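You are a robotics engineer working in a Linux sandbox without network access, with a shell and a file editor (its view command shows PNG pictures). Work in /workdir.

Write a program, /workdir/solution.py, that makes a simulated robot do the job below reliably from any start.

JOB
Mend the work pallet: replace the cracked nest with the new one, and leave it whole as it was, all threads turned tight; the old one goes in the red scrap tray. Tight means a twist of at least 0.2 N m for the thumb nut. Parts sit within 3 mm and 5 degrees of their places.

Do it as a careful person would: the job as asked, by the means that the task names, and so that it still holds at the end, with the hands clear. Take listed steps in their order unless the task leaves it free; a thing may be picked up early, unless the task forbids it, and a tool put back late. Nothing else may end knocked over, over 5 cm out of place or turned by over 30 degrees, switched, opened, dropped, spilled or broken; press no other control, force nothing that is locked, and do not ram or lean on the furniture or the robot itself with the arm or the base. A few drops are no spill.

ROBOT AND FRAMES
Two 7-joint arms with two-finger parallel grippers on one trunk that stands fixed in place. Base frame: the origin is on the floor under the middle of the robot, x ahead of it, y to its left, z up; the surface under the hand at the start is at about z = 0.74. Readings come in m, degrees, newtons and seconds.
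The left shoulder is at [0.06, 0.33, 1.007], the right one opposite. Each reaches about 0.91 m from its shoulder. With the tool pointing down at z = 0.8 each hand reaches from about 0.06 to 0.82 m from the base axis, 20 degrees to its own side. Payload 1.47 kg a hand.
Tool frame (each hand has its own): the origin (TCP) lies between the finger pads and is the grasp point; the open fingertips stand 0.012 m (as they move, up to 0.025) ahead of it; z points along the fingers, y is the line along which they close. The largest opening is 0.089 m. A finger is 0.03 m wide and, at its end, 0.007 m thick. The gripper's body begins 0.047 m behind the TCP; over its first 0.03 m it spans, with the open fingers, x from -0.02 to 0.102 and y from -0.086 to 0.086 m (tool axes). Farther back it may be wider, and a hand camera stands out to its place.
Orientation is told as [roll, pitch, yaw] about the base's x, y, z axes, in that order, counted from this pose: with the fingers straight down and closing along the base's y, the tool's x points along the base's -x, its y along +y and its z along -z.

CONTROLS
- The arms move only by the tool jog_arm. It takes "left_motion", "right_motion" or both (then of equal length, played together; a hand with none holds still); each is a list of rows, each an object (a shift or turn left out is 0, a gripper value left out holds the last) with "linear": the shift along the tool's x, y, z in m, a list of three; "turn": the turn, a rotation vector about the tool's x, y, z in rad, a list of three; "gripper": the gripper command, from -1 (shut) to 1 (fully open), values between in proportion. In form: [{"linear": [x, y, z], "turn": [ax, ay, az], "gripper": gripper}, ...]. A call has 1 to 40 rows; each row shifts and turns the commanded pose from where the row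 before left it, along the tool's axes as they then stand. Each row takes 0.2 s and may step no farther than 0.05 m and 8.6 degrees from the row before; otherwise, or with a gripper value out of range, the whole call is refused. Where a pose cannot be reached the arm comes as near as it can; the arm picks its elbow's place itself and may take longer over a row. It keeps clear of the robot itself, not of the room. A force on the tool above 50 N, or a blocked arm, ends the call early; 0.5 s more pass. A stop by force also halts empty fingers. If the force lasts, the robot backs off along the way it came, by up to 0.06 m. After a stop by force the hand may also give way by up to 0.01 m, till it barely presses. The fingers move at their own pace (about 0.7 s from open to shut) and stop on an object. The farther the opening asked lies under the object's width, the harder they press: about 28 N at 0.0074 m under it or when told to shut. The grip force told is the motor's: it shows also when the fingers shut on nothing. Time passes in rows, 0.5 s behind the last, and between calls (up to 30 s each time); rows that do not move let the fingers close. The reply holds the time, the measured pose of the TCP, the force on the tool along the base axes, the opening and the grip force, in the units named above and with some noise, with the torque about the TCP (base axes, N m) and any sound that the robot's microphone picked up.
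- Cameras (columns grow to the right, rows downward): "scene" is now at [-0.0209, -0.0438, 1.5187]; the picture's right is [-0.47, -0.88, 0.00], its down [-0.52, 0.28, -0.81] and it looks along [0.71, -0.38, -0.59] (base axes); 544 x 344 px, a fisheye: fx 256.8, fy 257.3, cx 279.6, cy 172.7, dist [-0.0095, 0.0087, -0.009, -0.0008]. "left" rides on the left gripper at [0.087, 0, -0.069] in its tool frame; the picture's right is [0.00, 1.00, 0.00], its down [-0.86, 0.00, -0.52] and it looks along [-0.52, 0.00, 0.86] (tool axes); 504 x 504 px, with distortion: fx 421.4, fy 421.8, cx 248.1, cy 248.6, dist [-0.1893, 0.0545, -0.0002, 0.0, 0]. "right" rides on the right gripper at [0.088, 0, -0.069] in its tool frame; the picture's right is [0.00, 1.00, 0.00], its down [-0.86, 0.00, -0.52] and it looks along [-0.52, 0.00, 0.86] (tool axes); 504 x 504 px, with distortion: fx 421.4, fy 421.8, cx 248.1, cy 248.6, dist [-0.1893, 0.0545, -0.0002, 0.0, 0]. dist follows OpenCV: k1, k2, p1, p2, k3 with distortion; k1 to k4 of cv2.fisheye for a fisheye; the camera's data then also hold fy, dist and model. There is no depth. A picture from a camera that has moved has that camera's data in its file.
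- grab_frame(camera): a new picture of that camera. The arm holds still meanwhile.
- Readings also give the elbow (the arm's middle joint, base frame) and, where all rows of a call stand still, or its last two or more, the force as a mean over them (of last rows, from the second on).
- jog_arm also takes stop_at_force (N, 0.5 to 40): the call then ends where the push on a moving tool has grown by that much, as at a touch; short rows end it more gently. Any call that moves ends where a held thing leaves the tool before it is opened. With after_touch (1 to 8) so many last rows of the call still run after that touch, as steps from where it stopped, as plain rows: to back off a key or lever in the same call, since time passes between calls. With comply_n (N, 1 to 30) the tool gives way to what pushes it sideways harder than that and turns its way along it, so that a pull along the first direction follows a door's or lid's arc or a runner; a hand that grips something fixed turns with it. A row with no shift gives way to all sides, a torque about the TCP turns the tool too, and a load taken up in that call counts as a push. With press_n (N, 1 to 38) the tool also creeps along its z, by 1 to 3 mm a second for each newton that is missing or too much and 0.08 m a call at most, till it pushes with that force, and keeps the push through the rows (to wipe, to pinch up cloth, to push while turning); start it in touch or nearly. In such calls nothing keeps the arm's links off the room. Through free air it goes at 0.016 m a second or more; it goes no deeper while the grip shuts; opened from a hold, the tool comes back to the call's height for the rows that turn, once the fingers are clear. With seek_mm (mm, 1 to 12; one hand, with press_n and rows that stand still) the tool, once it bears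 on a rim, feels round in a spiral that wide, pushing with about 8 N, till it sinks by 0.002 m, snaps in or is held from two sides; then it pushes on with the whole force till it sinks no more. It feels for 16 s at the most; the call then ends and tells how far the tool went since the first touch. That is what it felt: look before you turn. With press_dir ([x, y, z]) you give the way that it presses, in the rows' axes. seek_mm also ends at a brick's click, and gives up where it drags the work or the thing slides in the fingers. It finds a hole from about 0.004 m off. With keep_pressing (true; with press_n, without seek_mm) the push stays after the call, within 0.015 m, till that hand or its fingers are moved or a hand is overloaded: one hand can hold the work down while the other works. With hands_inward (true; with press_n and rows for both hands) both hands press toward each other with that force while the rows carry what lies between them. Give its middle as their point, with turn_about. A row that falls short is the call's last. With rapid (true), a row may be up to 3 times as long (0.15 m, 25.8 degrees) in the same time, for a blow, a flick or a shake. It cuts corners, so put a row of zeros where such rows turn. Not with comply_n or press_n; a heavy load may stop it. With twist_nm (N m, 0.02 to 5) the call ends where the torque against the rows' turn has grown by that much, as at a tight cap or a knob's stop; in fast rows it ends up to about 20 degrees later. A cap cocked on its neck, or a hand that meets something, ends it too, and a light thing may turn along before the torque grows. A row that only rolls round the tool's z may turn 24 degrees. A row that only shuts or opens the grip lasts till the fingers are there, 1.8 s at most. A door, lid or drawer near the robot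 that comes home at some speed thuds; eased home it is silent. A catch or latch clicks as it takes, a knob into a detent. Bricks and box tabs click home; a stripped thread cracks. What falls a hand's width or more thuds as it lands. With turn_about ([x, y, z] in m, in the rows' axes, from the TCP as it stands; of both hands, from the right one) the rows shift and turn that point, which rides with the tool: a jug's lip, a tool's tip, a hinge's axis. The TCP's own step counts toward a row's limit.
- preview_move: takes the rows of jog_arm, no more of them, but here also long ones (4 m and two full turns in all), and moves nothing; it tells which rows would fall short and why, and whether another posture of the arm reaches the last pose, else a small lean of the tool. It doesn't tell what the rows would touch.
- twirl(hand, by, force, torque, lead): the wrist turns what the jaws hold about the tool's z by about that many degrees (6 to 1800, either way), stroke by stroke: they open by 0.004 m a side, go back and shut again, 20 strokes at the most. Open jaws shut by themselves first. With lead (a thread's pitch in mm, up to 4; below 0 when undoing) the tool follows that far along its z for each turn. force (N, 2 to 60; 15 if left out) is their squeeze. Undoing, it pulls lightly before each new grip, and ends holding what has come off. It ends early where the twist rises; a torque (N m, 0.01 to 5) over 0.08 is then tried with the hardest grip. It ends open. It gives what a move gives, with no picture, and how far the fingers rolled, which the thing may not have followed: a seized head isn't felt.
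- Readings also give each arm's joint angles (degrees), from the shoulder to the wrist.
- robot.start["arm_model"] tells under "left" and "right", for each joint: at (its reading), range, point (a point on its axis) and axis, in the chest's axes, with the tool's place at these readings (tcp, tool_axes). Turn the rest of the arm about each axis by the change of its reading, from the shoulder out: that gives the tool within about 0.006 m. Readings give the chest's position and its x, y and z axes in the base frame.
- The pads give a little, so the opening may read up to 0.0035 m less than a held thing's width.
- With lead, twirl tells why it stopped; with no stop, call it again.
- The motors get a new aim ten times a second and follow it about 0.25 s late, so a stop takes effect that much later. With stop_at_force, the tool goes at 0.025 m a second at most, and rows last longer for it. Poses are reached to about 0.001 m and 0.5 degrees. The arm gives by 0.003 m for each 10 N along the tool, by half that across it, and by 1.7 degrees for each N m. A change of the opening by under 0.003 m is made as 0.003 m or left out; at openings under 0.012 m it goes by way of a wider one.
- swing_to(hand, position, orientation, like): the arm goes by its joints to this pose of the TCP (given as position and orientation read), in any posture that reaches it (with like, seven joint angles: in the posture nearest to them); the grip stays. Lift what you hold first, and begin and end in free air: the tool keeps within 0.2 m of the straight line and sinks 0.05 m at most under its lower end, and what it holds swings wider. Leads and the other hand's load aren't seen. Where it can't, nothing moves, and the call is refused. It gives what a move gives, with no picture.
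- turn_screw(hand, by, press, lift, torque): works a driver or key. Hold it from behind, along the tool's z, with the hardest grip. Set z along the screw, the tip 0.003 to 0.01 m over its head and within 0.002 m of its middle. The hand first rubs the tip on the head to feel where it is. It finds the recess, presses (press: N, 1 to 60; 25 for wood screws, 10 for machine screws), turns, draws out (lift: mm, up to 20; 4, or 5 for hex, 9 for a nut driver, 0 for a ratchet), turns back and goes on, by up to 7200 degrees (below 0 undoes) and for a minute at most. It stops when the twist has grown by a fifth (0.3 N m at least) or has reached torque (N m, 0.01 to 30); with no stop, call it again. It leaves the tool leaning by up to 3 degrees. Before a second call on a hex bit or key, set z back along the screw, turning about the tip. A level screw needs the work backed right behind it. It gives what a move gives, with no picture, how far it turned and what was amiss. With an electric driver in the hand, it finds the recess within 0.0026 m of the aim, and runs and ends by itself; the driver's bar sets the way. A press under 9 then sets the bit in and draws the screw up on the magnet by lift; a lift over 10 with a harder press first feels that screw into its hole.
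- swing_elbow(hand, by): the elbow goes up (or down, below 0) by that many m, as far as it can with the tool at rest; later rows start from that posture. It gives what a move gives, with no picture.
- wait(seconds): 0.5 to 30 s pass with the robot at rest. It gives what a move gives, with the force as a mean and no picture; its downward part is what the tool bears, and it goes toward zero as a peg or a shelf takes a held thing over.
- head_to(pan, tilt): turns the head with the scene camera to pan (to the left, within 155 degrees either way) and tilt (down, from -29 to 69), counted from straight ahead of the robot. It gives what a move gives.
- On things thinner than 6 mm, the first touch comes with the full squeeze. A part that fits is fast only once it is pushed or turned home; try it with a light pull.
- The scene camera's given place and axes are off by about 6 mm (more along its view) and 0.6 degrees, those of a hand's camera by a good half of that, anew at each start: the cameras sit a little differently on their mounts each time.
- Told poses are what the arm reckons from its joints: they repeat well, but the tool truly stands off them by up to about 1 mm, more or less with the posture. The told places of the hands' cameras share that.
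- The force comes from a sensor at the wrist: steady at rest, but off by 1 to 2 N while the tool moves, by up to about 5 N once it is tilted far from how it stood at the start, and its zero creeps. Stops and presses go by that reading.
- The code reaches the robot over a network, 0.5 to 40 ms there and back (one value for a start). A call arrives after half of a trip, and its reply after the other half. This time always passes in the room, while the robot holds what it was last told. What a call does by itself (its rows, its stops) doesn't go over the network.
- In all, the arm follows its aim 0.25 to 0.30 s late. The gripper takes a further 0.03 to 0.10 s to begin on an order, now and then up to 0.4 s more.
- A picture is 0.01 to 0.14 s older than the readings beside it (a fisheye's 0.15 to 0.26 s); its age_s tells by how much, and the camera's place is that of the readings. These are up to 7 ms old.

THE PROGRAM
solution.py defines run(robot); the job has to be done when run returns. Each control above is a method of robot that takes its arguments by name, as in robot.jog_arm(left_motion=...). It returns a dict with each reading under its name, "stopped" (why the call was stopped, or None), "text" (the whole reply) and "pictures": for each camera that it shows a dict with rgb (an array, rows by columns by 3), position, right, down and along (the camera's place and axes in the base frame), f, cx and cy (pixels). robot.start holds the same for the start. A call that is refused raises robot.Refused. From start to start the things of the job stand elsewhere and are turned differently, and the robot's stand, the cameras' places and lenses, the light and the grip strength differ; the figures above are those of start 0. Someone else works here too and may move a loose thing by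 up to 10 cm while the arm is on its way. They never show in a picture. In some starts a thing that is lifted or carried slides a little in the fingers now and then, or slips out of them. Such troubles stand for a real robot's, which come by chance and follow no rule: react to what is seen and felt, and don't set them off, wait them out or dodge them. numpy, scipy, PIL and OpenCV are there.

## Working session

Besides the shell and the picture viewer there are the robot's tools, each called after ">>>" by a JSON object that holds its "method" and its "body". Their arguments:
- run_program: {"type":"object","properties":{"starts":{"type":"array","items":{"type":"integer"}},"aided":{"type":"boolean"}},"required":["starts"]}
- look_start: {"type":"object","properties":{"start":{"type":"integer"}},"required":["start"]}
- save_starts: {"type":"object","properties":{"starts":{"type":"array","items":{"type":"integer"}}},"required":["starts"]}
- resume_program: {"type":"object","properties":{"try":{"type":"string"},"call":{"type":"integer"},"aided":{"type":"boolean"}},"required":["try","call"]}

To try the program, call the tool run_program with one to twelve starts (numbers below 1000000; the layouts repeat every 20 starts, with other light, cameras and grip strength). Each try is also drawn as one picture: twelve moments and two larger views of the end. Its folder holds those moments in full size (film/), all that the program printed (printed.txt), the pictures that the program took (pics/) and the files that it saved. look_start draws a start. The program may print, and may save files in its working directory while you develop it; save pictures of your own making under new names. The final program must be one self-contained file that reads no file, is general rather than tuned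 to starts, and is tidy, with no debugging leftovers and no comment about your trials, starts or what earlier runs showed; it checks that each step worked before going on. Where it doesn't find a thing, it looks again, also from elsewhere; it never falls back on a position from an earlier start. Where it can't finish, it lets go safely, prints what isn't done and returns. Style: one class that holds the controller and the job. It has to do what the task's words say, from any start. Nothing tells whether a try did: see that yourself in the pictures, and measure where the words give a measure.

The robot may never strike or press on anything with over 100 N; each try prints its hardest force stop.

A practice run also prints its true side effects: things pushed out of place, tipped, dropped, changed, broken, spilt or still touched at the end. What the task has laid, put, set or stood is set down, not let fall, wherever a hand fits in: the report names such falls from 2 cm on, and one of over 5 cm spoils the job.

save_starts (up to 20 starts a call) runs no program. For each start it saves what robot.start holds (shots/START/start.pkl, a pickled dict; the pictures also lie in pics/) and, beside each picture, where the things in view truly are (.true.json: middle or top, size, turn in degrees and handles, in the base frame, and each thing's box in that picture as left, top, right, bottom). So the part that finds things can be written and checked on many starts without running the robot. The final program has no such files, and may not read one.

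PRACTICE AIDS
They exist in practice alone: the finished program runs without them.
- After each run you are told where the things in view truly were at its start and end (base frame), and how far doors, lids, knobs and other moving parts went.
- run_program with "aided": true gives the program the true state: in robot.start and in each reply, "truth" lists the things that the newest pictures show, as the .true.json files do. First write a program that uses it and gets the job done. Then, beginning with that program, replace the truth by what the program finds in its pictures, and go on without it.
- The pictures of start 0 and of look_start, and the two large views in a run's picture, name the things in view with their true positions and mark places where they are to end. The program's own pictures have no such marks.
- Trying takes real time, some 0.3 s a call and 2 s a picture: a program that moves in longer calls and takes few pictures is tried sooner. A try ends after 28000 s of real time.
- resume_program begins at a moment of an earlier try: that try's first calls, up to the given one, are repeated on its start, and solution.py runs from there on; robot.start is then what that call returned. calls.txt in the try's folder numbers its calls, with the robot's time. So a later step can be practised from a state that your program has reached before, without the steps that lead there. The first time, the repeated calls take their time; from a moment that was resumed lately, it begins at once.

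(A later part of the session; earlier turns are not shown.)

View /workdir/pics/m.png

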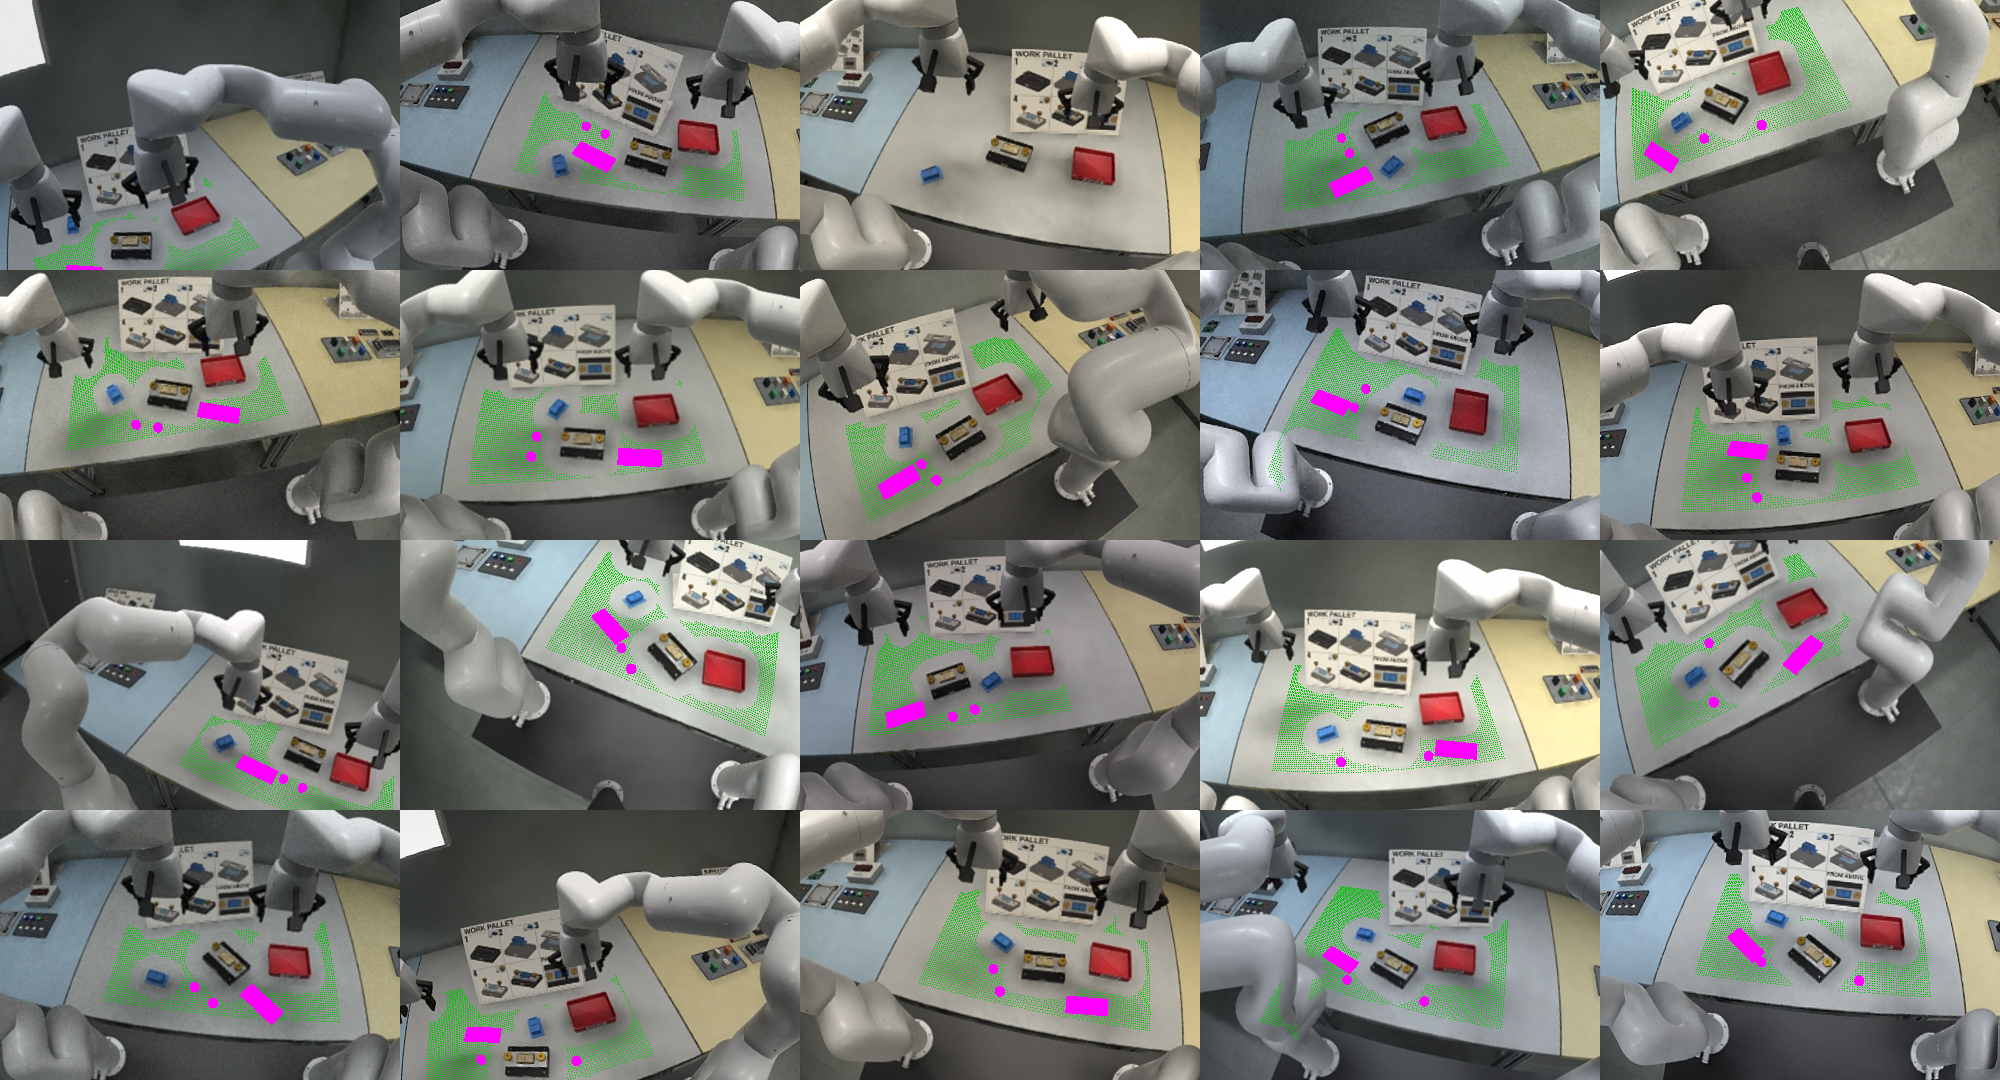

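```bash
cd /workdir && ls -la . dev && cat dev/build.sh && cat dev/p0_head.py dev/p1_geom.py dev/p2_fit.py
```

```text
.:
total 96
drwxr-xr-x  8 agent agent  4096 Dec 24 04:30 .
drwxr-xr-x 22 root  root   4096 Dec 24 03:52 ..
drwxr-xr-x  2 agent agent  4096 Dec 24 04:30 __pycache__
drwxr-xr-x  2 agent agent  4096 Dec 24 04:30 dev
drwxr-xr-x  2 agent agent  4096 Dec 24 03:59 pics
drwxr-xr-x 11 agent agent  4096 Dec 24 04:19 runs
drwxr-xr-x 22 agent agent  4096 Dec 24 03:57 shots
-rw-r--r--  1 agent agent 62698 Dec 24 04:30 solution.py
drwxr-xr-x  3 agent agent  4096 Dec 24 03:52 start0

dev:
total 208
drwxr-xr-x 2 agent agent  4096 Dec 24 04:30 .
drwxr-xr-x 8 agent agent  4096 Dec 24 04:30 ..
-rw-r--r-- 1 agent agent  2759 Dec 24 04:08 base.py
-rwxr-xr-x 1 agent agent   732 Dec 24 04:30 build.sh
-rw-r--r-- 1 agent agent  4057 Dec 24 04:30 dbg.py
-rw-r--r-- 1 agent agent  1126 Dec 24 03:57 e1.py
-rw-r--r-- 1 agent agent  1089 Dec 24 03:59 e2.py
-rw-r--r-- 1 agent agent  1592 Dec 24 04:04 e3.py
-rw-r--r-- 1 agent agent   433 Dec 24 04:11 e4.py
-rw-r--r-- 1 agent agent  1464 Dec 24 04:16 e5.py
-rw-r--r-- 1 agent agent  3779 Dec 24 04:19 e6.py
-rw-r--r-- 1 agent agent  1254 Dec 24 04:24 meas.py
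-rw-r--r-- 1 agent agent   429 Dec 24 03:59 mont.py
-rw-r--r-- 1 agent agent  1253 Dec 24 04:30 off.py
-rw-r--r-- 1 agent agent  3157 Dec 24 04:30 p0_head.py
-rw-r--r-- 1 agent agent  5370 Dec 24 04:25 p1_geom.py
-rw-r--r-- 1 agent agent 10443 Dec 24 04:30 p2_fit.py
-rw-r--r-- 1 agent agent 12254 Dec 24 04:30 p3_find.py
-rw-r--r-- 1 agent agent  9176 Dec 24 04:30 p4_move.py
-rw-r--r-- 1 agent agent 18241 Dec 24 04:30 p5_job.py
-rw-r--r-- 1 agent agent 58641 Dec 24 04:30 sol.py
-rw-r--r-- 1 agent agent   654 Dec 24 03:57 summ.py
-rw-r--r-- 1 agent agent  2733 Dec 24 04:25 t1.py
-rw-r--r-- 1 agent agent  2625 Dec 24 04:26 t2.py
-rw-r--r-- 1 agent agent  1307 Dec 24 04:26 t3.py
-rw-r--r-- 1 agent agent  1914 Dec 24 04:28 t4.py
-rw-r--r-- 1 agent agent  1087 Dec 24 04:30 t5.py
#!/bin/bash
# build.sh [final|debug|resume RUN STEP CALL]
cd /workdir
cat dev/p0_head.py dev/p1_geom.py dev/p2_fit.py dev/p3_find.py dev/p4_move.py dev/p5_job.py > dev/sol.py
cp dev/sol.py solution.py
[ "$1" = final ] || cat dev/dbg.py >> solution.py
if [ "$1" = resume ]; then python3 - >> solution.py <<P
import pickle,re
st=pickle.load(open('runs/$2/step$3.pkl','rb'))
s=pickle.load(open('shots/%d/start.pkl'%(int('$2'.split('start')[1])%20),'rb')); s.pop('pictures'); st['_start']=s
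call=re.search(r'#(\d+) t\d+ === STEP $3 ',open('runs/$2/printed.txt').read()).group(1)
print('SKIP=$3; CALL=%s; RESUME=%r'%(call,pickle.dumps(st)))
import sys; print('resume at call',call,file=sys.stderr)
P
fi
python3 -m py_compile solution.py
"""Mend the work pallet: swap the cracked nest for the new one and clamp it down again."""
import cv2
import numpy as np
from scipy import ndimage
from scipy.spatial.transform import Rotation

MM = 0.001
UP = np.array([0.0, 0.0, 1.0])
FINGERS_DOWN = np.diag([-1.0, 1.0, -1.0])
SIDES = {"left": 1, "right": -1}
TABLE_HEIGHT = 0.74
FULL_OPENING = 0.089
# How far the fingertips stand ahead of the TCP at an opening, both in mm.
TIP_REACH = ([0, 28, 36, 52, 70, 89], [24.1, 25.0, 24.7, 22.6, 18.6, 12.2])

PALLET, FRAME, TRAY = "pallet", "clamp frame", "scrap tray"
OLD_NEST, NEW_NEST = "cracked nest", "new nest"
NUTS = ("first thumb nut", "second thumb nut")

# Drawings of the parts in mm, origin in the middle of the foot, x along the long side.
#   boxes: half length, half width, from z, to z      drums: x, radius, from z, to z
#   rects: half length, half width, z                 rings: x, y, radius, z
NEST_DRAWING = dict(boxes=[(37, 24, 0.5, 5), (28, 16, 5, 30)], rects=[(23.7, 11.6, 31)])
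NUT_DRAWING = dict(drums=[(0, 8.1, 0, 12.7), (0, 13.9, 12.7, 23.1), (0, 13.1, 22, 24)],
                   rings=[(0, 0, 3.2, 24)])
DRAWINGS = {
    PALLET: dict(boxes=[(69, 50, 0, 25)], drums=[(-54, 3, 25, 47), (54, 3, 25, 47)],
                 rings=[(x, y, 3.1, 25.5) for x in (-58, 58) for y in (-40, 40)]),
    FRAME: dict(boxes=[(68, 26, 0, 10)], rects=[(28.8, 16.8, 10)],
                rings=[(-54, 0, 3.9, 10), (54, 0, 3.9, 10)]),
    TRAY: dict(boxes=[(75, 60, 0, 30)]),
    OLD_NEST: NEST_DRAWING, NEW_NEST: NEST_DRAWING, NUTS[0]: NUT_DRAWING, NUTS[1]: NUT_DRAWING,
}
# Where each part sits on the pallet (x, z), and the pallet's highest point that it passes, in mm.
SEATS = {OLD_NEST: (0, 20, 25), NEW_NEST: (0, 20, 25), FRAME: (0, 25.4, 51),
         NUTS[0]: (-54, 35.4, 47), NUTS[1]: (54, 35.4, 47)}
# The width at which each part is held, and the fingertips' height over its foot, in mm.
GRIPS = {OLD_NEST: (32, 11), NEW_NEST: (32, 11), FRAME: (52, 1.6),
         NUTS[0]: (28, 12), NUTS[1]: (28, 12)}

PITCH = 1 * MM
THREAD_LENGTH = 6 * MM
TWIST_NEEDED = 0.2
TWIST_AIMED = 0.29
TRIES = 5


class PalletMender:
    """The controller (geometry, vision, motion) and the job itself."""

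    def __init__(self, robot):
        self.robot = robot
        self.reading = dict(robot.start)
        self.shapes = {name: self.build(**drawing) for name, drawing in DRAWINGS.items()}
        self.hand = "left"
        self.aim = {hand: self.tool(hand) for hand in SIDES}
        self.mount = {hand: np.linalg.inv(self.tool(hand))
                      @ self.told_pose(robot.start["pictures"][hand]) for hand in SIDES}
        self.mount_error = {camera: np.eye(4) for camera in (*SIDES, "scene")}
        self.felt_table = {}        # hand: the table's height as that arm reckons it
        self.loose = {}             # part: pose in the base frame
        self.mounted = {}           # part: pose on the pallet
        self.held = None
        self.in_hand = None         # the held part's pose in the tool frame
        self.sight_bias = None      # from the held part's fitted pose to its true one
        self.free_grid = self.free_room = None

    # ---------------------------------------------------------------- geometry

    @staticmethod
    def pose(position=(0, 0, 0), rotation=None):
        matrix = np.eye(4)
        matrix[:3, 3] = position
        if rotation is not None:
            matrix[:3, :3] = rotation
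        return matrix

    @staticmethod
    def spin(degrees, axis="z"):
        return Rotation.from_euler(axis, degrees, degrees=True).as_matrix()

    @staticmethod
    def apply(pose, points):
        return np.asarray(points) @ pose[:3, :3].T + pose[:3, 3]

    @staticmethod
    def local(pose, points):
        return (np.asarray(points) - pose[:3, 3]) @ pose[:3, :3]

    @staticmethod
    def heading(vector):
        return float(np.degrees(np.arctan2(vector[1], vector[0])))

    @staticmethod
    def wrap(angle, about=0.0, period=180.0):
        return (angle - about + period / 2) % period - period / 2 + about

    @staticmethod
    def lean(pose):
        return float(np.degrees(np.arccos(np.clip(pose[2, 2], -1, 1))))

    def nudged(self, pose, step, axes):
        """The pose shifted by step[:3] and turned by step[3:] about the frame `axes`."""
        change = self.pose(step[:3], Rotation.from_rotvec(step[3:]).as_matrix())
        return axes @ change @ np.linalg.inv(axes) @ pose

    @staticmethod
    def build(boxes=(), drums=(), rects=(), rings=()):
        """Turn a drawing into solids and into points with tangents along its edges."""
        solids = [(False, (0, 0, (lo + hi) / 2), (x, y, (hi - lo) / 2)) for x, y, lo, hi in boxes]
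        solids += [(True, (x, 0, (lo + hi) / 2), (r, r, (hi - lo) / 2)) for x, r, lo, hi in drums]
        signs = [(1, 1), (-1, 1), (-1, -1), (1, -1)]
        samples = []

        def line(a, b, drawn):
            a, b = np.array(a, float), np.array(b, float)
            length = np.linalg.norm(b - a)
            for part in np.linspace(1.5, length - 1.5, int(length // 2)) if length > 4 else ():
                samples.append([*(a + (b - a) * part / length), *((b - a) / length), drawn])

        def rect(x, y, z, drawn):
            for (a, b), (c, d) in zip(signs, signs[1:] + signs[:1]):
                line((a * x, b * y, z), (c * x, d * y, z), drawn)

        def ring(x, y, radius, z, drawn):
            for angle in np.linspace(0, 2 * np.pi, 4 * max(4, int(radius)), endpoint=False):
                c, s = np.cos(angle), np.sin(angle)
                samples.append([x + radius * c, y + radius * s, z, -s, c, 0, drawn])

        for x, y, lo, hi in boxes:
            rect(x, y, lo, False)
            rect(x, y, hi, False)
            for a, b in signs:
                line((a * x, b * y, lo), (a * x, b * y, hi), False)
        for x, radius, lo, hi in drums:
            ring(x, 0, radius, lo, False)
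            ring(x, 0, radius, hi, False)
        for item in rects:
            rect(*item, True)
        for item in rings:
            ring(*item, True)
        samples = np.array(samples)
        return dict(solids=[(drum, np.array(c) * MM, np.array(h) * MM) for drum, c, h in solids],
                    points=samples[:, :3] * MM, tangents=samples[:, 3:6], drawn=samples[:, 6] > 0,
                    height=samples[:, 2].max() * MM)

    @staticmethod
    def corners(solid):
        drum, centre, half = solid
        angles = np.radians(np.arange(0, 360, 10) if drum else np.arange(45, 360, 90))
        rim = np.stack([np.cos(angles), np.sin(angles)], 1) * (1 if drum else np.sqrt(2))
        return centre + half * np.vstack([np.c_[rim, np.full(len(rim), z)] for z in (-1, 1)])

    def hidden(self, eye, points, bodies):
        """Which points lie behind or in one of the bodies (solids, pose), seen from the eye."""
        result = np.zeros(len(points), bool)
        for solids, pose in bodies:
            origin = self.local(pose, eye)
            rays = self.local(pose, points) - origin + 1e-12
            for drum, centre, half in solids:
                start, inner = origin - centre, half - 0.25 * MM
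                a, b = (-inner - start) / rays, (inner - start) / rays
                enter, leave = np.minimum(a, b).max(1), np.maximum(a, b).min(1)
                if drum:
                    square = (rays[:, :2] ** 2).sum(1)
                    middle = -(rays[:, :2] @ start[:2]) / square
                    root = middle ** 2 - (start[:2] @ start[:2] - inner[0] ** 2) / square
                    root = np.sqrt(np.maximum(root, 0))
                    enter, leave = np.maximum(enter, middle - root), np.minimum(leave, middle + root)
                result |= (enter < leave) & (enter < 1) & (leave > 0)
        return result

    @staticmethod
    def tip(width):
        return float(np.interp(width / MM, *TIP_REACH)) * MM

    def finger_solids(self, width):
        """Boxes in the tool frame that cover the two fingers."""
        solids = []
        for wide, inner, outer, front, back in ((16, -0.7, 8.5, -1, 60), (16, 5, 17, 17, 60),
                                                (20, 2, 45, 36, 70)):
            for side in (-1, 1):
                centre = (0, side * (width / MM + inner + outer) / 2,
                          self.tip(width) / MM - (front + back) / 2)
                half = (wide, (outer - inner) / 2, (back - front) / 2)
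                solids.append((False, np.array(centre) * MM, np.array(half) * MM))
        return solids

    # ------------------------------------------------- cameras and model fitting

    def told_pose(self, picture):
        axes = np.array([picture["right"], picture["down"], picture["along"]], float).T
        return self.pose(picture["position"], Rotation.from_matrix(axes).as_matrix())

    def snap(self, camera=None):
        """A new picture with its camera's data, its colour masks and the fingers in it."""
        camera = camera or self.hand
        picture = self.robot.grab_frame(camera=camera)["pictures"][camera]
        view = dict(picture, camera=camera, told=self.told_pose(picture), fingers=[])
        view["tool"] = self.tool()
        if camera in SIDES:
            view["tool"] = view["told"] @ np.linalg.inv(self.mount[camera])
            view["fingers"] = [(self.finger_solids(self.width), view["tool"])]
        smooth = cv2.GaussianBlur(np.asarray(picture["rgb"], np.float32), (0, 0), 0.6)
        view["smooth"] = smooth
        view["grain"] = 0.5 + 2 * float(np.median(np.abs(np.diff(smooth, axis=1))))
        rgb = cv2.GaussianBlur(smooth, (0, 0), 0.6) + 4
        light = rgb.mean(2)
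        plain = (light >= np.median(light)) & (np.ptp(rgb, axis=2) < 0.3 * rgb.max(2))
        white = np.median(rgb[plain], 0) if plain.any() else np.full(3, light.max())
        red, green, blue = np.moveaxis(np.log(rgb / white), 2, 0)
        warm, yellow = red - green, green - blue
        view["light"] = light / white.mean()
        lit = view["light"] > 0.12
        brass = lit & (yellow > 0.45) & (warm < 0.6)
        view["colour"] = {
            NEW_NEST: lit & (warm + yellow < -0.35) & (yellow < -0.12),
            OLD_NEST: lit & (np.abs(yellow - 0.28) < 0.16) & (np.abs(warm - 0.2) < 0.17),
            TRAY: lit & (warm > 0.38) & (yellow < 0.2),
            PALLET: view["light"] < 0.6, NUTS[0]: brass, NUTS[1]: brass}
        return view

    def eye(self, view):
        return view["told"] @ self.mount_error[view["camera"]]

    def project(self, view, points, eye=None):
        seen = self.local(self.eye(view) if eye is None else eye, points)
        depth = np.maximum(seen[..., 2], 1e-4)
        x, y, k = seen[..., 0] / depth, seen[..., 1] / depth, view["dist"]
        r2 = x * x + y * y
        if view["model"] == "fisheye":
            angle = np.arctan(np.sqrt(r2))
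            gain = angle * np.polyval([*k[::-1], 1], angle ** 2) / np.sqrt(r2 + 1e-12)
            u, v = x * gain, y * gain
        else:
            r2 = np.minimum(r2, 1.5)
            gain = np.polyval([k[4], k[1], k[0], 1], r2)
            u = x * gain + 2 * k[2] * x * y + k[3] * (r2 + 2 * x * x)
            v = y * gain + 2 * k[3] * x * y + k[2] * (r2 + 2 * y * y)
        return np.stack([u * view["f"] + view["cx"], v * view["fy"] + view["cy"]], -1)

    def on_plane(self, view, pixels, height):
        """Where the rays through the pixels meet a level plane."""
        matrix = np.array([[view["f"], 0, view["cx"]], [0, view["fy"], view["cy"]], [0, 0, 1]])
        lens = cv2.fisheye if view["model"] == "fisheye" else cv2
        flat = lens.undistortPoints(np.array(pixels, float).reshape(-1, 1, 2), matrix,
                                    np.array(view["dist"], float)).reshape(-1, 2)
        eye = self.eye(view)
        rays = np.c_[flat, np.ones(len(flat))] @ eye[:3, :3].T
        return eye[:3, 3] + rays * (height - eye[2, 3]) / np.minimum(rays[:, 2:], -1e-3)

    def silhouette(self, view, bodies):
        mask = np.zeros(view["rgb"].shape[:2], np.uint8)
        for solids, pose in bodies:
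            for solid in solids:
                pixels = self.project(view, self.apply(pose, self.corners(solid)))
                hull = cv2.convexHull(np.round(np.clip(pixels, -3e3, 3e3) * 8).astype(np.int32))
                cv2.fillConvexPoly(mask, hull, 1, shift=3)
        return mask > 0

    @staticmethod
    def sample(image, pixels):
        grid = np.ascontiguousarray(pixels, np.float32)
        flat = grid.ndim == 2
        values = cv2.remap(np.asarray(image, np.float32), grid[None] if flat else grid, None,
                           cv2.INTER_LINEAR, borderMode=cv2.BORDER_REPLICATE)
        return values[0] if flat else values

    @staticmethod
    def inside(view, pixels, margin=3):
        size = np.array(view["rgb"].shape[1::-1])
        return ((pixels > margin) & (pixels < size - 1 - margin)).all(-1)

    def visible_edges(self, view, name, pose, blockers):
        """A part's edge points that the view shows: local points, pixels, normals, outline flags."""
        shape, eye = self.shapes[name], self.eye(view)[:3, 3]
        points, tangents, drawn = shape["points"], shape["tangents"], shape["drawn"]
        for drum, centre, half in shape["solids"]:
            if drum:
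                toward = self.local(pose, eye) - centre
                spread = np.arccos(min(1.0, half[0] / (np.hypot(*toward[:2]) + 1e-9)))
                limb = [centre + half * (np.cos(angle), np.sin(angle), z)
                        for angle in np.arctan2(toward[1], toward[0]) + np.array([spread, -spread])
                        for z in np.linspace(-0.8, 0.8, 5)]
                points = np.vstack([points, limb])
                tangents = np.vstack([tangents, [UP] * len(limb)])
                drawn = np.r_[drawn, np.zeros(len(limb), bool)]
        world = self.apply(pose, points)
        pixels = self.project(view, world)
        along = self.project(view, self.apply(pose, points + tangents * 1e-4)) - pixels
        normals = along[:, ::-1] * (1, -1) / (np.linalg.norm(along, axis=1, keepdims=True) + 1e-12)
        body = (shape["solids"], pose)
        keep = self.inside(view, pixels) & ~self.hidden(eye, world, [body, *blockers, *view["fingers"]])
        mask = self.silhouette(view, [body])
        ahead, behind = (self.sample(mask, pixels + side * normals) > 0.5 for side in (1.8, -1.8))
        normals[ahead & ~behind] *= -1
        outline = ahead != behind
        deep = self.sample(cv2.erode(mask.astype(np.uint8), np.ones((7, 7))), pixels) > 0.5
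        keep &= outline | (deep & (drawn | (name != PALLET)))
        return points[keep], pixels[keep], normals[keep], outline[keep]

    def match_edges(self, view, name, pose, blockers, reach):
        """For each visible edge point the nearest strong picture edge within reach pixels."""
        points, pixels, normals, outline = self.visible_edges(view, name, pose, blockers)
        if not len(points):
            return points, pixels, normals, np.zeros(0)
        offsets = np.arange(-reach - 1.5, reach + 1.6, 0.5)
        lines = pixels[:, None] + offsets[None, :, None] * normals[:, None]
        sideways = (normals[:, ::-1] * (1, -1))[:, None]
        profile = np.mean([self.sample(view["smooth"], lines + side * sideways)
                           for side in (-1.5, 0, 1.5)], 0)
        change = profile[:, 2:] - profile[:, :-2]
        slope = np.sqrt((change ** 2).mean(2))
        if name == PALLET:
            slope[outline[:, None] & (change.sum(2) < 0)] = 0
        left, middle, right = slope[:, :-2], slope[:, 1:-1], slope[:, 2:]
        offsets = offsets[2:-2]
        merit = middle * (middle >= left) * (middle > right) * np.exp(-(offsets / reach) ** 2)
        rows, best = np.arange(len(points)), merit.argmax(1)
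        a, b, c = left[rows, best], middle[rows, best], right[rows, best]
        shift = offsets[best] + 0.25 * np.clip((a - c) / np.minimum(a - 2 * b + c, -1e-6), -1, 1)
        weights = np.clip((b - view["grain"]) / 5, 0, 1) * (merit[rows, best] > 0)
        weights[points[:, 2] < MM] *= 0.3       # contact shadows blur the foot
        return points, pixels + shift[:, None] * normals, normals, weights

    def fit(self, views, name, pose, freedom, blockers=(), axes=None, reaches=(10, 6, 3, 2),
            calibrate=False):
        """Lay a part's drawing on the edges in the views; gives its pose and the share that match.

        freedom is the expected spread of the pose (three m, three rad) about the frame `axes`.
        With calibrate, the error of the camera's mount is solved for as well.
        """
        axes = self.pose(pose[:3, 3]) if axes is None else axes
        camera = views[0]["camera"]
        mount = self.mount_error[camera]
        spread = np.r_[freedom, np.array([5 * MM] * 3 + [0.008] * 3) * calibrate]
        free = np.flatnonzero(spread)
        values = np.zeros(len(free))

        def unpack(scaled):
            step = np.zeros(12)
            step[free] = scaled * spread[free]
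            return self.nudged(pose, step[:6], axes), self.nudged(mount, step[6:], mount)

        def misses(scaled, matches):
            body, error = unpack(scaled)
            return np.concatenate([
                ((self.project(view, self.apply(body, points), view["told"] @ error) - found)
                 * normals).sum(1) for view, (points, found, normals, _) in zip(views, matches)])

        for reach in reaches:
            matches = [self.match_edges(view, name, unpack(values)[0], blockers, reach)
                       for view in views]
            trust = np.concatenate([match[3] for match in matches])
            if len(trust) < 20:
                return pose, 0.0
            base = misses(values, matches)
            jacobian = np.stack([(misses(values + 1e-3 * unit, matches) - base) / 1e-3
                                 for unit in np.eye(len(free))], 1)
            step, miss = np.zeros(len(free)), base
            for scale in np.geomspace(reach, reach / 5, 8):
                weighted = jacobian.T * trust / (1 + (miss / scale) ** 2)
                step = -np.linalg.solve(weighted @ jacobian + np.eye(len(free)),
                                        weighted @ base + values)
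                miss = base + jacobian @ step
            values = values + step
            self.mount_error[camera] = unpack(values)[1]
        normals = np.vstack([match[2] for match in matches])
        return unpack(values)[0], self.support((np.abs(miss) < 1.3) & (trust > 0), normals)

    @staticmethod
    def support(matched, normals):
        """The share of matched edge points, marked down where one direction has few of them."""
        angles = np.arctan2(normals[:, 1], normals[:, 0])
        main = np.angle(np.exp(2j * angles[matched]).sum()) / 2
        across = np.abs(np.sin(angles - main)) > 0.7
        return float(np.sqrt(matched.mean() * matched[across].sum() / max(across.sum(), 10)))
```

```bash
cd /workdir && cat dev/p3_find.py dev/p4_move.py
```

```text
    # ----------------------------------------------------------- finding things

    def seat(self, name, lift=0.0):
        return self.pose((SEATS[name][0] * MM, 0, SEATS[name][1] * MM + lift))

    def place(self, name):
        if name == self.held:
            return self.tool() @ self.in_hand
        if name in self.mounted:
            return self.loose[PALLET] @ self.mounted[name]
        return self.loose[name]

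    def middle(self, name, pose=None):
        pose = self.place(name) if pose is None else pose
        return self.apply(pose, UP * self.shapes[name]["height"] / 2)

    def others(self, name, pose=None):
        """All other parts as bodies; with a pose for the pallet, its parts ride along."""
        pallet = pose if name == PALLET and pose is not None else self.loose.get(PALLET)
        return [(self.shapes[other]["solids"],
                 pallet @ self.mounted[other] if other in self.mounted else self.place(other))
                for other in (*self.loose, *self.mounted, self.held) if other not in (name, None)]

    def top_view(self, view, image, centre, half, step):
        """The image laid on the level plane through centre: cell places, values, visibility."""
        ticks = np.arange(-half, half + step / 2, step)
        x, y = np.meshgrid(ticks, ticks)
        grid = np.stack([x, y, 0 * x], -1) + centre
        pixels = self.project(view, grid)
        covered = self.sample(self.silhouette(view, view["fingers"]), pixels) > 0
        return grid, self.sample(image, pixels), self.inside(view, pixels) & ~covered

    def pattern_guesses(self, view, name, foot):
        """Likely poses of the pallet (dark strips, light round them) or of the frame (edges)."""
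        overview = view["camera"] == "scene"
        step, half = (4 * MM, 0.6) if overview else (2 * MM, 0.3)
        top = foot + DRAWINGS[name]["boxes"][0][3] * MM
        centre = self.on_plane(view, (view["cx"], view["cy"]), top)[0]
        blurred = cv2.GaussianBlur(view["light"], (0, 0), 0.3 if overview else 1.0)
        grid, light, seen = self.top_view(view, blurred, centre, half, step)
        if name == PALLET:
            layers = [np.clip((0.55 - light) * 6, -1, 1) * seen]
        else:
            slope = np.gradient(np.log(light + 0.05), axis=1) \
                + 1j * np.gradient(np.log(light + 0.05), axis=0)
            grain = slope ** 2 / (np.abs(slope) ** 2 + 0.025 ** 2) * seen
            layers = [grain.real, grain.imag]
        ticks = np.arange(-round(0.1 / step), round(0.1 / step) + 1) * step / MM
        x, y = np.meshgrid(ticks, ticks)
        turns, scores = np.arange(0, 180, 4), []
        for turn in np.radians(turns):
            u = np.abs(x * np.cos(turn) + y * np.sin(turn))
            v = np.abs(y * np.cos(turn) - x * np.sin(turn))
            scores.append(sum(cv2.filter2D(np.float32(layer), -1, np.float32(kernel),
                                           borderType=cv2.BORDER_CONSTANT)
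                              for layer, kernel in zip(layers, self.pattern(name, u, v, turn))))
        best, which = np.max(scores, 0), np.argmax(scores, 0)
        peaks = np.argwhere((best == ndimage.maximum_filter(best, 9)) & (best > 0.2))
        peaks = sorted(map(tuple, peaks), key=lambda cell: -best[cell])[:4]
        return [self.pose((*grid[cell][:2], foot), self.spin(turns[which[cell]])) for cell in peaks]

    @staticmethod
    def pattern(name, u, v, turn):
        """The kernels for pattern_guesses; u and v are mm from the part's middle."""
        length, width = DRAWINGS[name]["boxes"][0][:2]
        if name == PALLET:
            beyond = np.maximum(u - length, v - width)
            strips, rim = (beyond < 0) & (v > width - 20), (beyond > 2) & (beyond < 16)
            return [strips / strips.sum() / 2 - rim / rim.sum() / 2]
        lines = 0
        for a, b in ((length, width), DRAWINGS[name]["rects"][0][:2]):
            lines = lines + np.exp(-((u - a) / 2) ** 2) * (v < b) \
                - np.exp(-((v - b) / 2) ** 2) * (u < a) * b / a
        lines = lines / np.abs(lines).sum()
        return [lines * np.cos(2 * turn), lines * np.sin(2 * turn)]

    def blob_guesses(self, view, name, foot):
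        """Likely poses of a coloured part: those whose outline covers a patch of its colour."""
        shape = self.shapes[name]
        covered = self.silhouette(view, view["fingers"])
        mask = ndimage.binary_closing(view["colour"][name] & ~covered)
        labels, _ = ndimage.label(ndimage.binary_opening(ndimage.binary_fill_holes(mask)))
        rated = []
        for label in 1 + np.argsort(-np.bincount(labels.ravel())[1:])[:12]:
            blob = labels == label
            level = foot + shape["height"] / 2
            centre = self.on_plane(view, np.argwhere(blob).mean(0)[::-1], level)[0]
            for turn in [0] if name in NUTS else range(0, 180, 10):
                pose = self.pose((*centre[:2], foot), self.spin(turn))
                drawn = self.silhouette(view, [(shape["solids"], pose)]) & ~covered
                if not 0.25 * drawn.sum() < blob.sum() < 2.5 * drawn.sum():
                    break
                pose[:3, 3] += centre - self.on_plane(view, np.argwhere(drawn).mean(0)[::-1], level)[0]
                drawn = self.silhouette(view, [(shape["solids"], pose)]) & ~covered
                rated.append(((drawn & blob).sum() / (drawn | blob).sum(), pose))
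        return [pose for overlap, pose in sorted(rated, key=lambda pair: -pair[0])[:4]
                if overlap > 0.3]

    def guesses(self, view, name):
        finder = self.pattern_guesses if name in (PALLET, FRAME) else self.blob_guesses
        return finder(view, name, self.table)

    def rate(self, view, name, guess, freedom=None, **options):
        """Fit a part near a guess; gives the pose and a rating from its edges and its colour."""
        if freedom is None:
            freedom = (0.01, 0.01, 0 if self.hand in self.felt_table else 0.005,
                       0, 0, 0 if name in NUTS else 0.2)
        options.setdefault("reaches", (18, 10, 6, 3, 2))
        pose, rating = self.fit([view], name, guess, freedom, self.others(name, guess), **options)
        if name in view["colour"]:
            rows, columns = np.nonzero(self.silhouette(view, [(self.shapes[name]["solids"], pose)]))
            if len(rows) < 50:
                return pose, 0.0
            level = pose[2, 3] + self.shapes[name]["solids"][0][2][2] * 2 if name == PALLET \
                else self.middle(name, pose)[2] + 0.3 * self.shapes[name]["height"]
            rows, columns = rows[::7], columns[::7]
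            points = self.on_plane(view, np.c_[columns, rows], level)
            bare = ~self.hidden(self.eye(view)[:3, 3], points,
                                self.others(name, pose) + view["fingers"])
            share = view["colour"][name][rows, columns][bare].sum() / max(bare.sum(), 1)
            rating = share if name == TRAY else rating * min(1.0, share / 0.6)
        return pose, rating

    def spot(self, view, name):
        """Find a part in a view, where it was or elsewhere, and note its place."""
        if name in self.mounted:
            if not self.spot(view, PALLET):
                return False
            freedom = (0.3 * MM, 0.3 * MM, 5 * MM, 0, 0, 0) if name in NUTS else None
            pose, rating = self.rate(view, name, self.place(name), freedom, reaches=(8, 5, 3, 2))
            if rating > 0.45:
                self.mounted[name] = np.linalg.inv(self.loose[PALLET]) @ pose
            return rating > 0.45
        rated = [self.rate(view, name, self.loose[name])]
        if rated[0][1] < 0.75 or name == TRAY:
            rated += [self.rate(view, name, guess) for guess in self.guesses(view, name)]
        for pose, rating in sorted(rated, key=lambda pair: -pair[1]):
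            if rating > 0.55 and not self.is_twin(name, pose):
                self.loose[name] = pose
                return True
        return False

    def is_twin(self, name, pose):
        return name in NUTS and any(
            np.linalg.norm((self.middle(other) - self.middle(name, pose))[:2])
            < (0.05 if other in self.mounted else 0.02) for other in NUTS if other != name)

    def look(self, target, distance, yaw):
        """A picture of the target from that far, with the fingers pointing down."""
        tool = self.pose(rotation=self.spin(yaw) @ FINGERS_DOWN)
        tool[:3, 3] = target - self.apply(tool @ self.mount[self.hand], UP * distance)
        self.travel(tool)
        return self.snap()

    def places_to_look(self, name):
        """Targets and distances: the last known place, round it, then what the head camera shows."""
        last = np.r_[self.middle(name)[:2], self.table + 0.02]
        yield last, 0.24
        yield last, 0.38
        self.rest()
        for guess in self.guesses(self.snap("scene"), name):
            yield guess[:3, 3] + 0.02 * UP, 0.38
        for shift in ((-0.12, 0), (0, 0.18), (0, -0.18), (-0.12, 0.2), (-0.12, -0.2)):
            yield last + (*shift, 0), 0.38

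    def locate(self, name):
        """Search for a part with the empty hand's camera till it is seen from close by."""
        for target, distance in self.places_to_look(name):
            if not 0.2 < self.stretch(self.hand, target) < 0.72:
                continue
            if self.spot(self.look(target, distance, 0), name):
                if distance < 0.3 and np.linalg.norm((self.middle(name) - target)[:2]) < 0.03:
                    return
                if self.spot(self.look(self.middle(name), 0.24, 0), name):
                    return
        raise RuntimeError(f"the {name} was not found")

    def clearance(self, view, centre, half):
        """For cells of the table round centre, the distance to anything that isn't bare table."""
        step = 4 * MM
        blurred = cv2.GaussianBlur(view["light"], (0, 0), 0.5 if view["camera"] == "scene" else 2)
        grid, light, seen = self.top_view(view, blurred, np.r_[centre[:2], self.table], half, step)
        level = np.log(light + 0.05)
        detail = np.abs(ndimage.gaussian_filter(level, 0.7) - ndimage.gaussian_filter(level, 1.8))
        busy, _ = ndimage.label((detail > 0.025) | (light < 0.35) | ~seen, np.ones((3, 3)))
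        busy = (busy > 0) & (np.bincount(busy.ravel())[busy] > 8)
        return grid, ndimage.distance_transform_edt(np.pad(~busy, 1))[1:-1, 1:-1] * step

    def map_table(self, view):
        """Note the bare stretch of table that the pallet stands on."""
        centre = self.middle(PALLET)
        grid, room = self.clearance(view, centre, 0.44)
        areas, _ = ndimage.label(room > 0.014)
        near = areas[(np.linalg.norm((grid - centre)[..., :2], axis=-1) < 0.12) & (areas > 0)]
        if not len(near):
            raise RuntimeError("no bare table is seen round the pallet")
        cells = (areas == np.bincount(near).argmax())[::2, ::2]
        self.free_grid, self.free_room = grid[::2, ::2][cells], room[::2, ::2][cells]

    def gap_to(self, bodies, points):
        """The distance from each point to the nearest of the bodies."""
        return np.min([np.linalg.norm(np.maximum(np.abs(self.local(pose, points) - centre) - half, 0),
                                      axis=-1) for solids, pose in bodies for _, centre, half in solids], 0)

    def free_spot(self, name):
        """The handiest place on the bare table with room for the part and the fingers."""
        room = np.minimum(self.free_room, self.gap_to(self.others(name), self.free_grid) + 0.015)
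        room = room - (0.068 if name == FRAME else 0.045)
        stretch = self.stretch(self.hand, self.free_grid)
        cost = np.linalg.norm(self.free_grid - self.middle(PALLET), axis=1) + 0.2 * stretch \
            + 6 * np.maximum(0.03 - room, 0)
        cost[(room < 0) | (stretch < 0.28) | (stretch > 0.62)] = np.inf
        if not np.isfinite(cost).any():
            raise RuntimeError(f"there is no room on the table for the {name}")
        return np.r_[self.free_grid[cost.argmin(), :2], self.table]

    def rule_out(self, spot):
        distance = np.linalg.norm((self.free_grid - spot)[:, :2], axis=1)
        self.free_room = np.minimum(self.free_room, distance + 0.01)

    # ------------------------------------------------------------------- motion

    @property
    def width(self):
        return self.reading[f"{self.hand}_gripper_width"]

    @property
    def table(self):
        return self.felt_table.get(self.hand, TABLE_HEIGHT)

    def tool(self, hand=None):
        hand = hand or self.hand
        turn = Rotation.from_euler("xyz", self.reading[f"{hand}_orientation"], degrees=True)
        return self.pose(self.reading[f"{hand}_position"], turn.as_matrix() @ FINGERS_DOWN)

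    def stretch(self, hand, points):
        """The level distance from a shoulder."""
        shoulder = np.array(self.robot.start["arm_model"][hand]["point"][0]) \
            @ np.array(self.reading["chest axes"]) + self.reading["chest position"]
        return np.linalg.norm((points - shoulder)[..., :2], axis=-1)

    def handy(self, yaw):
        """The yaw or its opposite, whichever suits the wrist."""
        return self.wrap(yaw, 45 * SIDES[self.hand])

    def work_yaw(self):
        """The yaw at which the fingers close across the pallet."""
        return self.handy(self.heading(self.loose[PALLET][:, 0]))

    def raised(self, pose, by):
        return self.pose(UP * by) @ pose

    @staticmethod
    def opening(width):
        return {"gripper": float(np.clip(2 * width / FULL_OPENING - 1, -1, 1))}

    @staticmethod
    def roll(degrees, pace=23.0):
        """Rows that turn the tool about its own axis, anticlockwise as seen from above."""
        count = int(np.ceil(abs(degrees) / pace))
        return [{"turn": [0.0, 0.0, float(-np.radians(degrees) / count)]} for _ in range(count)]

    @staticmethod
    def rows_between(start, end, step, count=1):
        shift = end[:3, 3] - start[:3, 3]
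        turn = Rotation.from_matrix(start[:3, :3].T @ end[:3, :3]).as_rotvec()
        count = int(np.ceil(max(count, np.linalg.norm(shift) / step, np.linalg.norm(turn) / 0.145)))
        axes = [start[:3, :3] @ Rotation.from_rotvec(turn * row / count).as_matrix()
                for row in range(count)]
        return [{"linear": (shift / count @ now).tolist(), "turn": (turn / count).tolist()}
                for now in axes]

    def jog(self, rows, **options):
        """Play rows with the working hand; tells whether they were stopped early."""
        stopped = None
        for first in range(0, len(rows), 40):
            reply = self.robot.jog_arm(**{f"{self.hand}_motion": rows[first:first + 40]}, **options)
            self.reading.update(reply)
            stopped = reply["stopped"]
            if stopped:
                break
        aim, tool = self.aim[self.hand], self.tool()
        for row in rows:
            aim = self.nudged(aim, np.r_[row.get("linear", [0] * 3), row.get("turn", [0] * 3)], aim)
        error = np.linalg.inv(aim) @ tool
        error = np.r_[error[:3, 3], Rotation.from_matrix(error[:3, :3]).as_rotvec()]
        astray = np.linalg.norm(error[:3]) > 4 * MM or np.linalg.norm(error[3:]) > 0.04
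        if stopped or astray or "press_n" in options:
            aim = tool
        elif rows[-1] == {} and np.linalg.norm(self.reading[f"{self.hand}_contact_force"]) < 3:
            aim = self.nudged(aim, 0.4 * error, aim)
        self.aim[self.hand] = aim
        if self.held and self.width < 0.01:
            name = self.held
            self.loose[name], self.held = self.pose((*tool[:2, 3], self.table)), None
            raise RuntimeError(f"the {name} slipped out of the fingers")
        return bool(stopped)

    def move(self, *path, step=0.04):
        """Go through free air along straight lines and come to rest."""
        rows = []
        for start, end in zip((self.aim[self.hand], *path), path):
            rows += self.rows_between(start, end, min(step, 0.025) if self.held else step)
        stopped = self.jog(rows + [{}])
        error = np.linalg.inv(path[-1]) @ self.tool()
        if stopped or np.linalg.norm(error[:3, 3]) > 6 * MM \
                or Rotation.from_matrix(error[:3, :3]).magnitude() > 0.06:
            raise RuntimeError(f"the {self.hand} hand did not get to {path[-1][:3, 3].round(3)}")

    def feel(self, target, force, step=0.003):
        """Go slowly toward a pose; tells whether something was touched."""
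        return self.jog(self.rows_between(self.aim[self.hand], target, step), stop_at_force=force)

    def grip(self, width):
        self.jog([self.opening(width)])

    def wrench(self):
        """The upward force and the twist about the vertical on the resting tool."""
        self.jog([{}, {"linear": [0.0, 0.0, 0.0]}])
        force = self.reading.get(f"{self.hand}_mean force", self.reading[f"{self.hand}_contact_force"])
        return force[2], self.reading[f"{self.hand}_moment"][2]

    def safe_height(self):
        """The TCP's height at which the fingers and their load clear all parts."""
        top = max(self.apply(pose, self.corners(solid))[:, 2].max()
                  for solids, pose in self.others(self.held) for solid in solids)
        below = 0.03
        if self.held:
            below = max(0.026, *(self.apply(self.in_hand, self.corners(solid))[:, 2].max()
                                 for solid in self.shapes[self.held]["solids"]))
        return top + below + 0.008

    def travel(self, target):
        """Go up, over the parts and down; the far side of the table is entered from the front."""
        start, safe = self.aim[self.hand], self.safe_height()
        if np.linalg.norm((target - start)[:2, 3]) < 0.01 and np.allclose(
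                target[:3, :3], start[:3, :3], atol=0.15):
            return self.move(target)
        first, last = (self.raised(pose, max(0, safe - pose[2, 3])) for pose in (start, target))
        path = [first, last, target]
        near, far = sorted((first, last), key=lambda pose: pose[0, 3])
        if far[0, 3] > max(near[0, 3], self.loose[PALLET][0, 3]) + 0.12:
            path.insert(1, self.pose((near[0, 3] + 0.06, *far[1:3, 3]), near[:3, :3]))
        self.move(*[pose for before, pose in zip([start] + path, path)
                    if not np.allclose(before, pose)])

    def rest(self):
        """Take both hands up and out to their own sides, clear of the head camera's view."""
        for stage in ("up", "out"):
            goals = {}
            for hand, side in SIDES.items():
                goals[hand] = self.pose((0.34, 0.44 * side, 1.05), FINGERS_DOWN) if stage == "out" \
                    else self.raised(self.aim[hand], max(0, self.table + 0.16 - self.aim[hand][2, 3]))
            if all(np.allclose(goals[hand], self.aim[hand], atol=0.01) for hand in SIDES):
                continue
            count = max(len(self.rows_between(self.aim[hand], goals[hand], 0.04)) for hand in SIDES)
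            self.reading.update(self.robot.jog_arm(**{
                f"{hand}_motion": self.rows_between(self.aim[hand], goals[hand], 0.04, count) + [{}]
                for hand in SIDES}))
            self.aim = {hand: self.tool(hand) for hand in SIDES}

    def use_hand_for(self, *names):
        """Work on with a hand that reaches all these parts."""
        points = np.array([self.middle(name) for name in names])
        need = {hand: self.stretch(hand, points).max() for hand in SIDES}
        if need[self.hand] > 0.66 and need[self.hand] > min(need.values()):
            self.rest()
            self.hand = min(need, key=need.get)
        for name in (PALLET, TRAY):
            self.loose[name][2, 3] = self.table
        if self.hand not in self.felt_table:
            self.calibrate()

    def calibrate(self):
        """Learn how the hand's camera sits, from views round the pallet and a touch of its top."""
        self.mount_error[self.hand] = np.eye(4)
        self.grip(0.07)
        self.locate(PALLET)
        pose, views, rating = self.loose[PALLET], [], 0.0
        pose[2, 3] = self.table
        flat = (0.01, 0.01, 0, 0, 0, 0.1)
        for yaw, distance in ((-30, 0.2), (20, 0.26), (70, 0.18), (120, 0.2)):
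            views.append(self.look(self.middle(PALLET), distance, yaw * SIDES[self.hand]))
            pose, rating = self.fit(views, PALLET, pose, flat, self.others(PALLET, pose),
                                    reaches=(24, 14, 8, 4, 2), calibrate=True)
        self.loose[PALLET] = pose
        if rating < 0.6 or self.rate(views[-1], PALLET, pose, reaches=(2,))[1] < 0.5:
            raise RuntimeError("the views of the pallet do not agree")
        touch = self.pose(self.apply(pose, UP * (25 * MM + self.tip(self.width))),
                          self.spin(self.work_yaw()) @ FINGERS_DOWN)
        self.travel(self.raised(touch, 0.04))
        if self.feel(self.raised(touch, 0.005), 5, 0.005) \
                or not self.feel(self.raised(touch, -0.008), 3, MM):
            raise RuntimeError("the pallet's top is not where it was seen")
        pose = self.raised(pose, self.tool()[2, 3] - touch[2, 3])
        self.felt_table[self.hand] = pose[2, 3]
        self.loose[PALLET] = self.fit(views, PALLET, pose, flat, self.others(PALLET, pose),
                                      reaches=(8, 4, 2, 2), calibrate=True)[0]
        self.move(self.raised(touch, 0.045))
```

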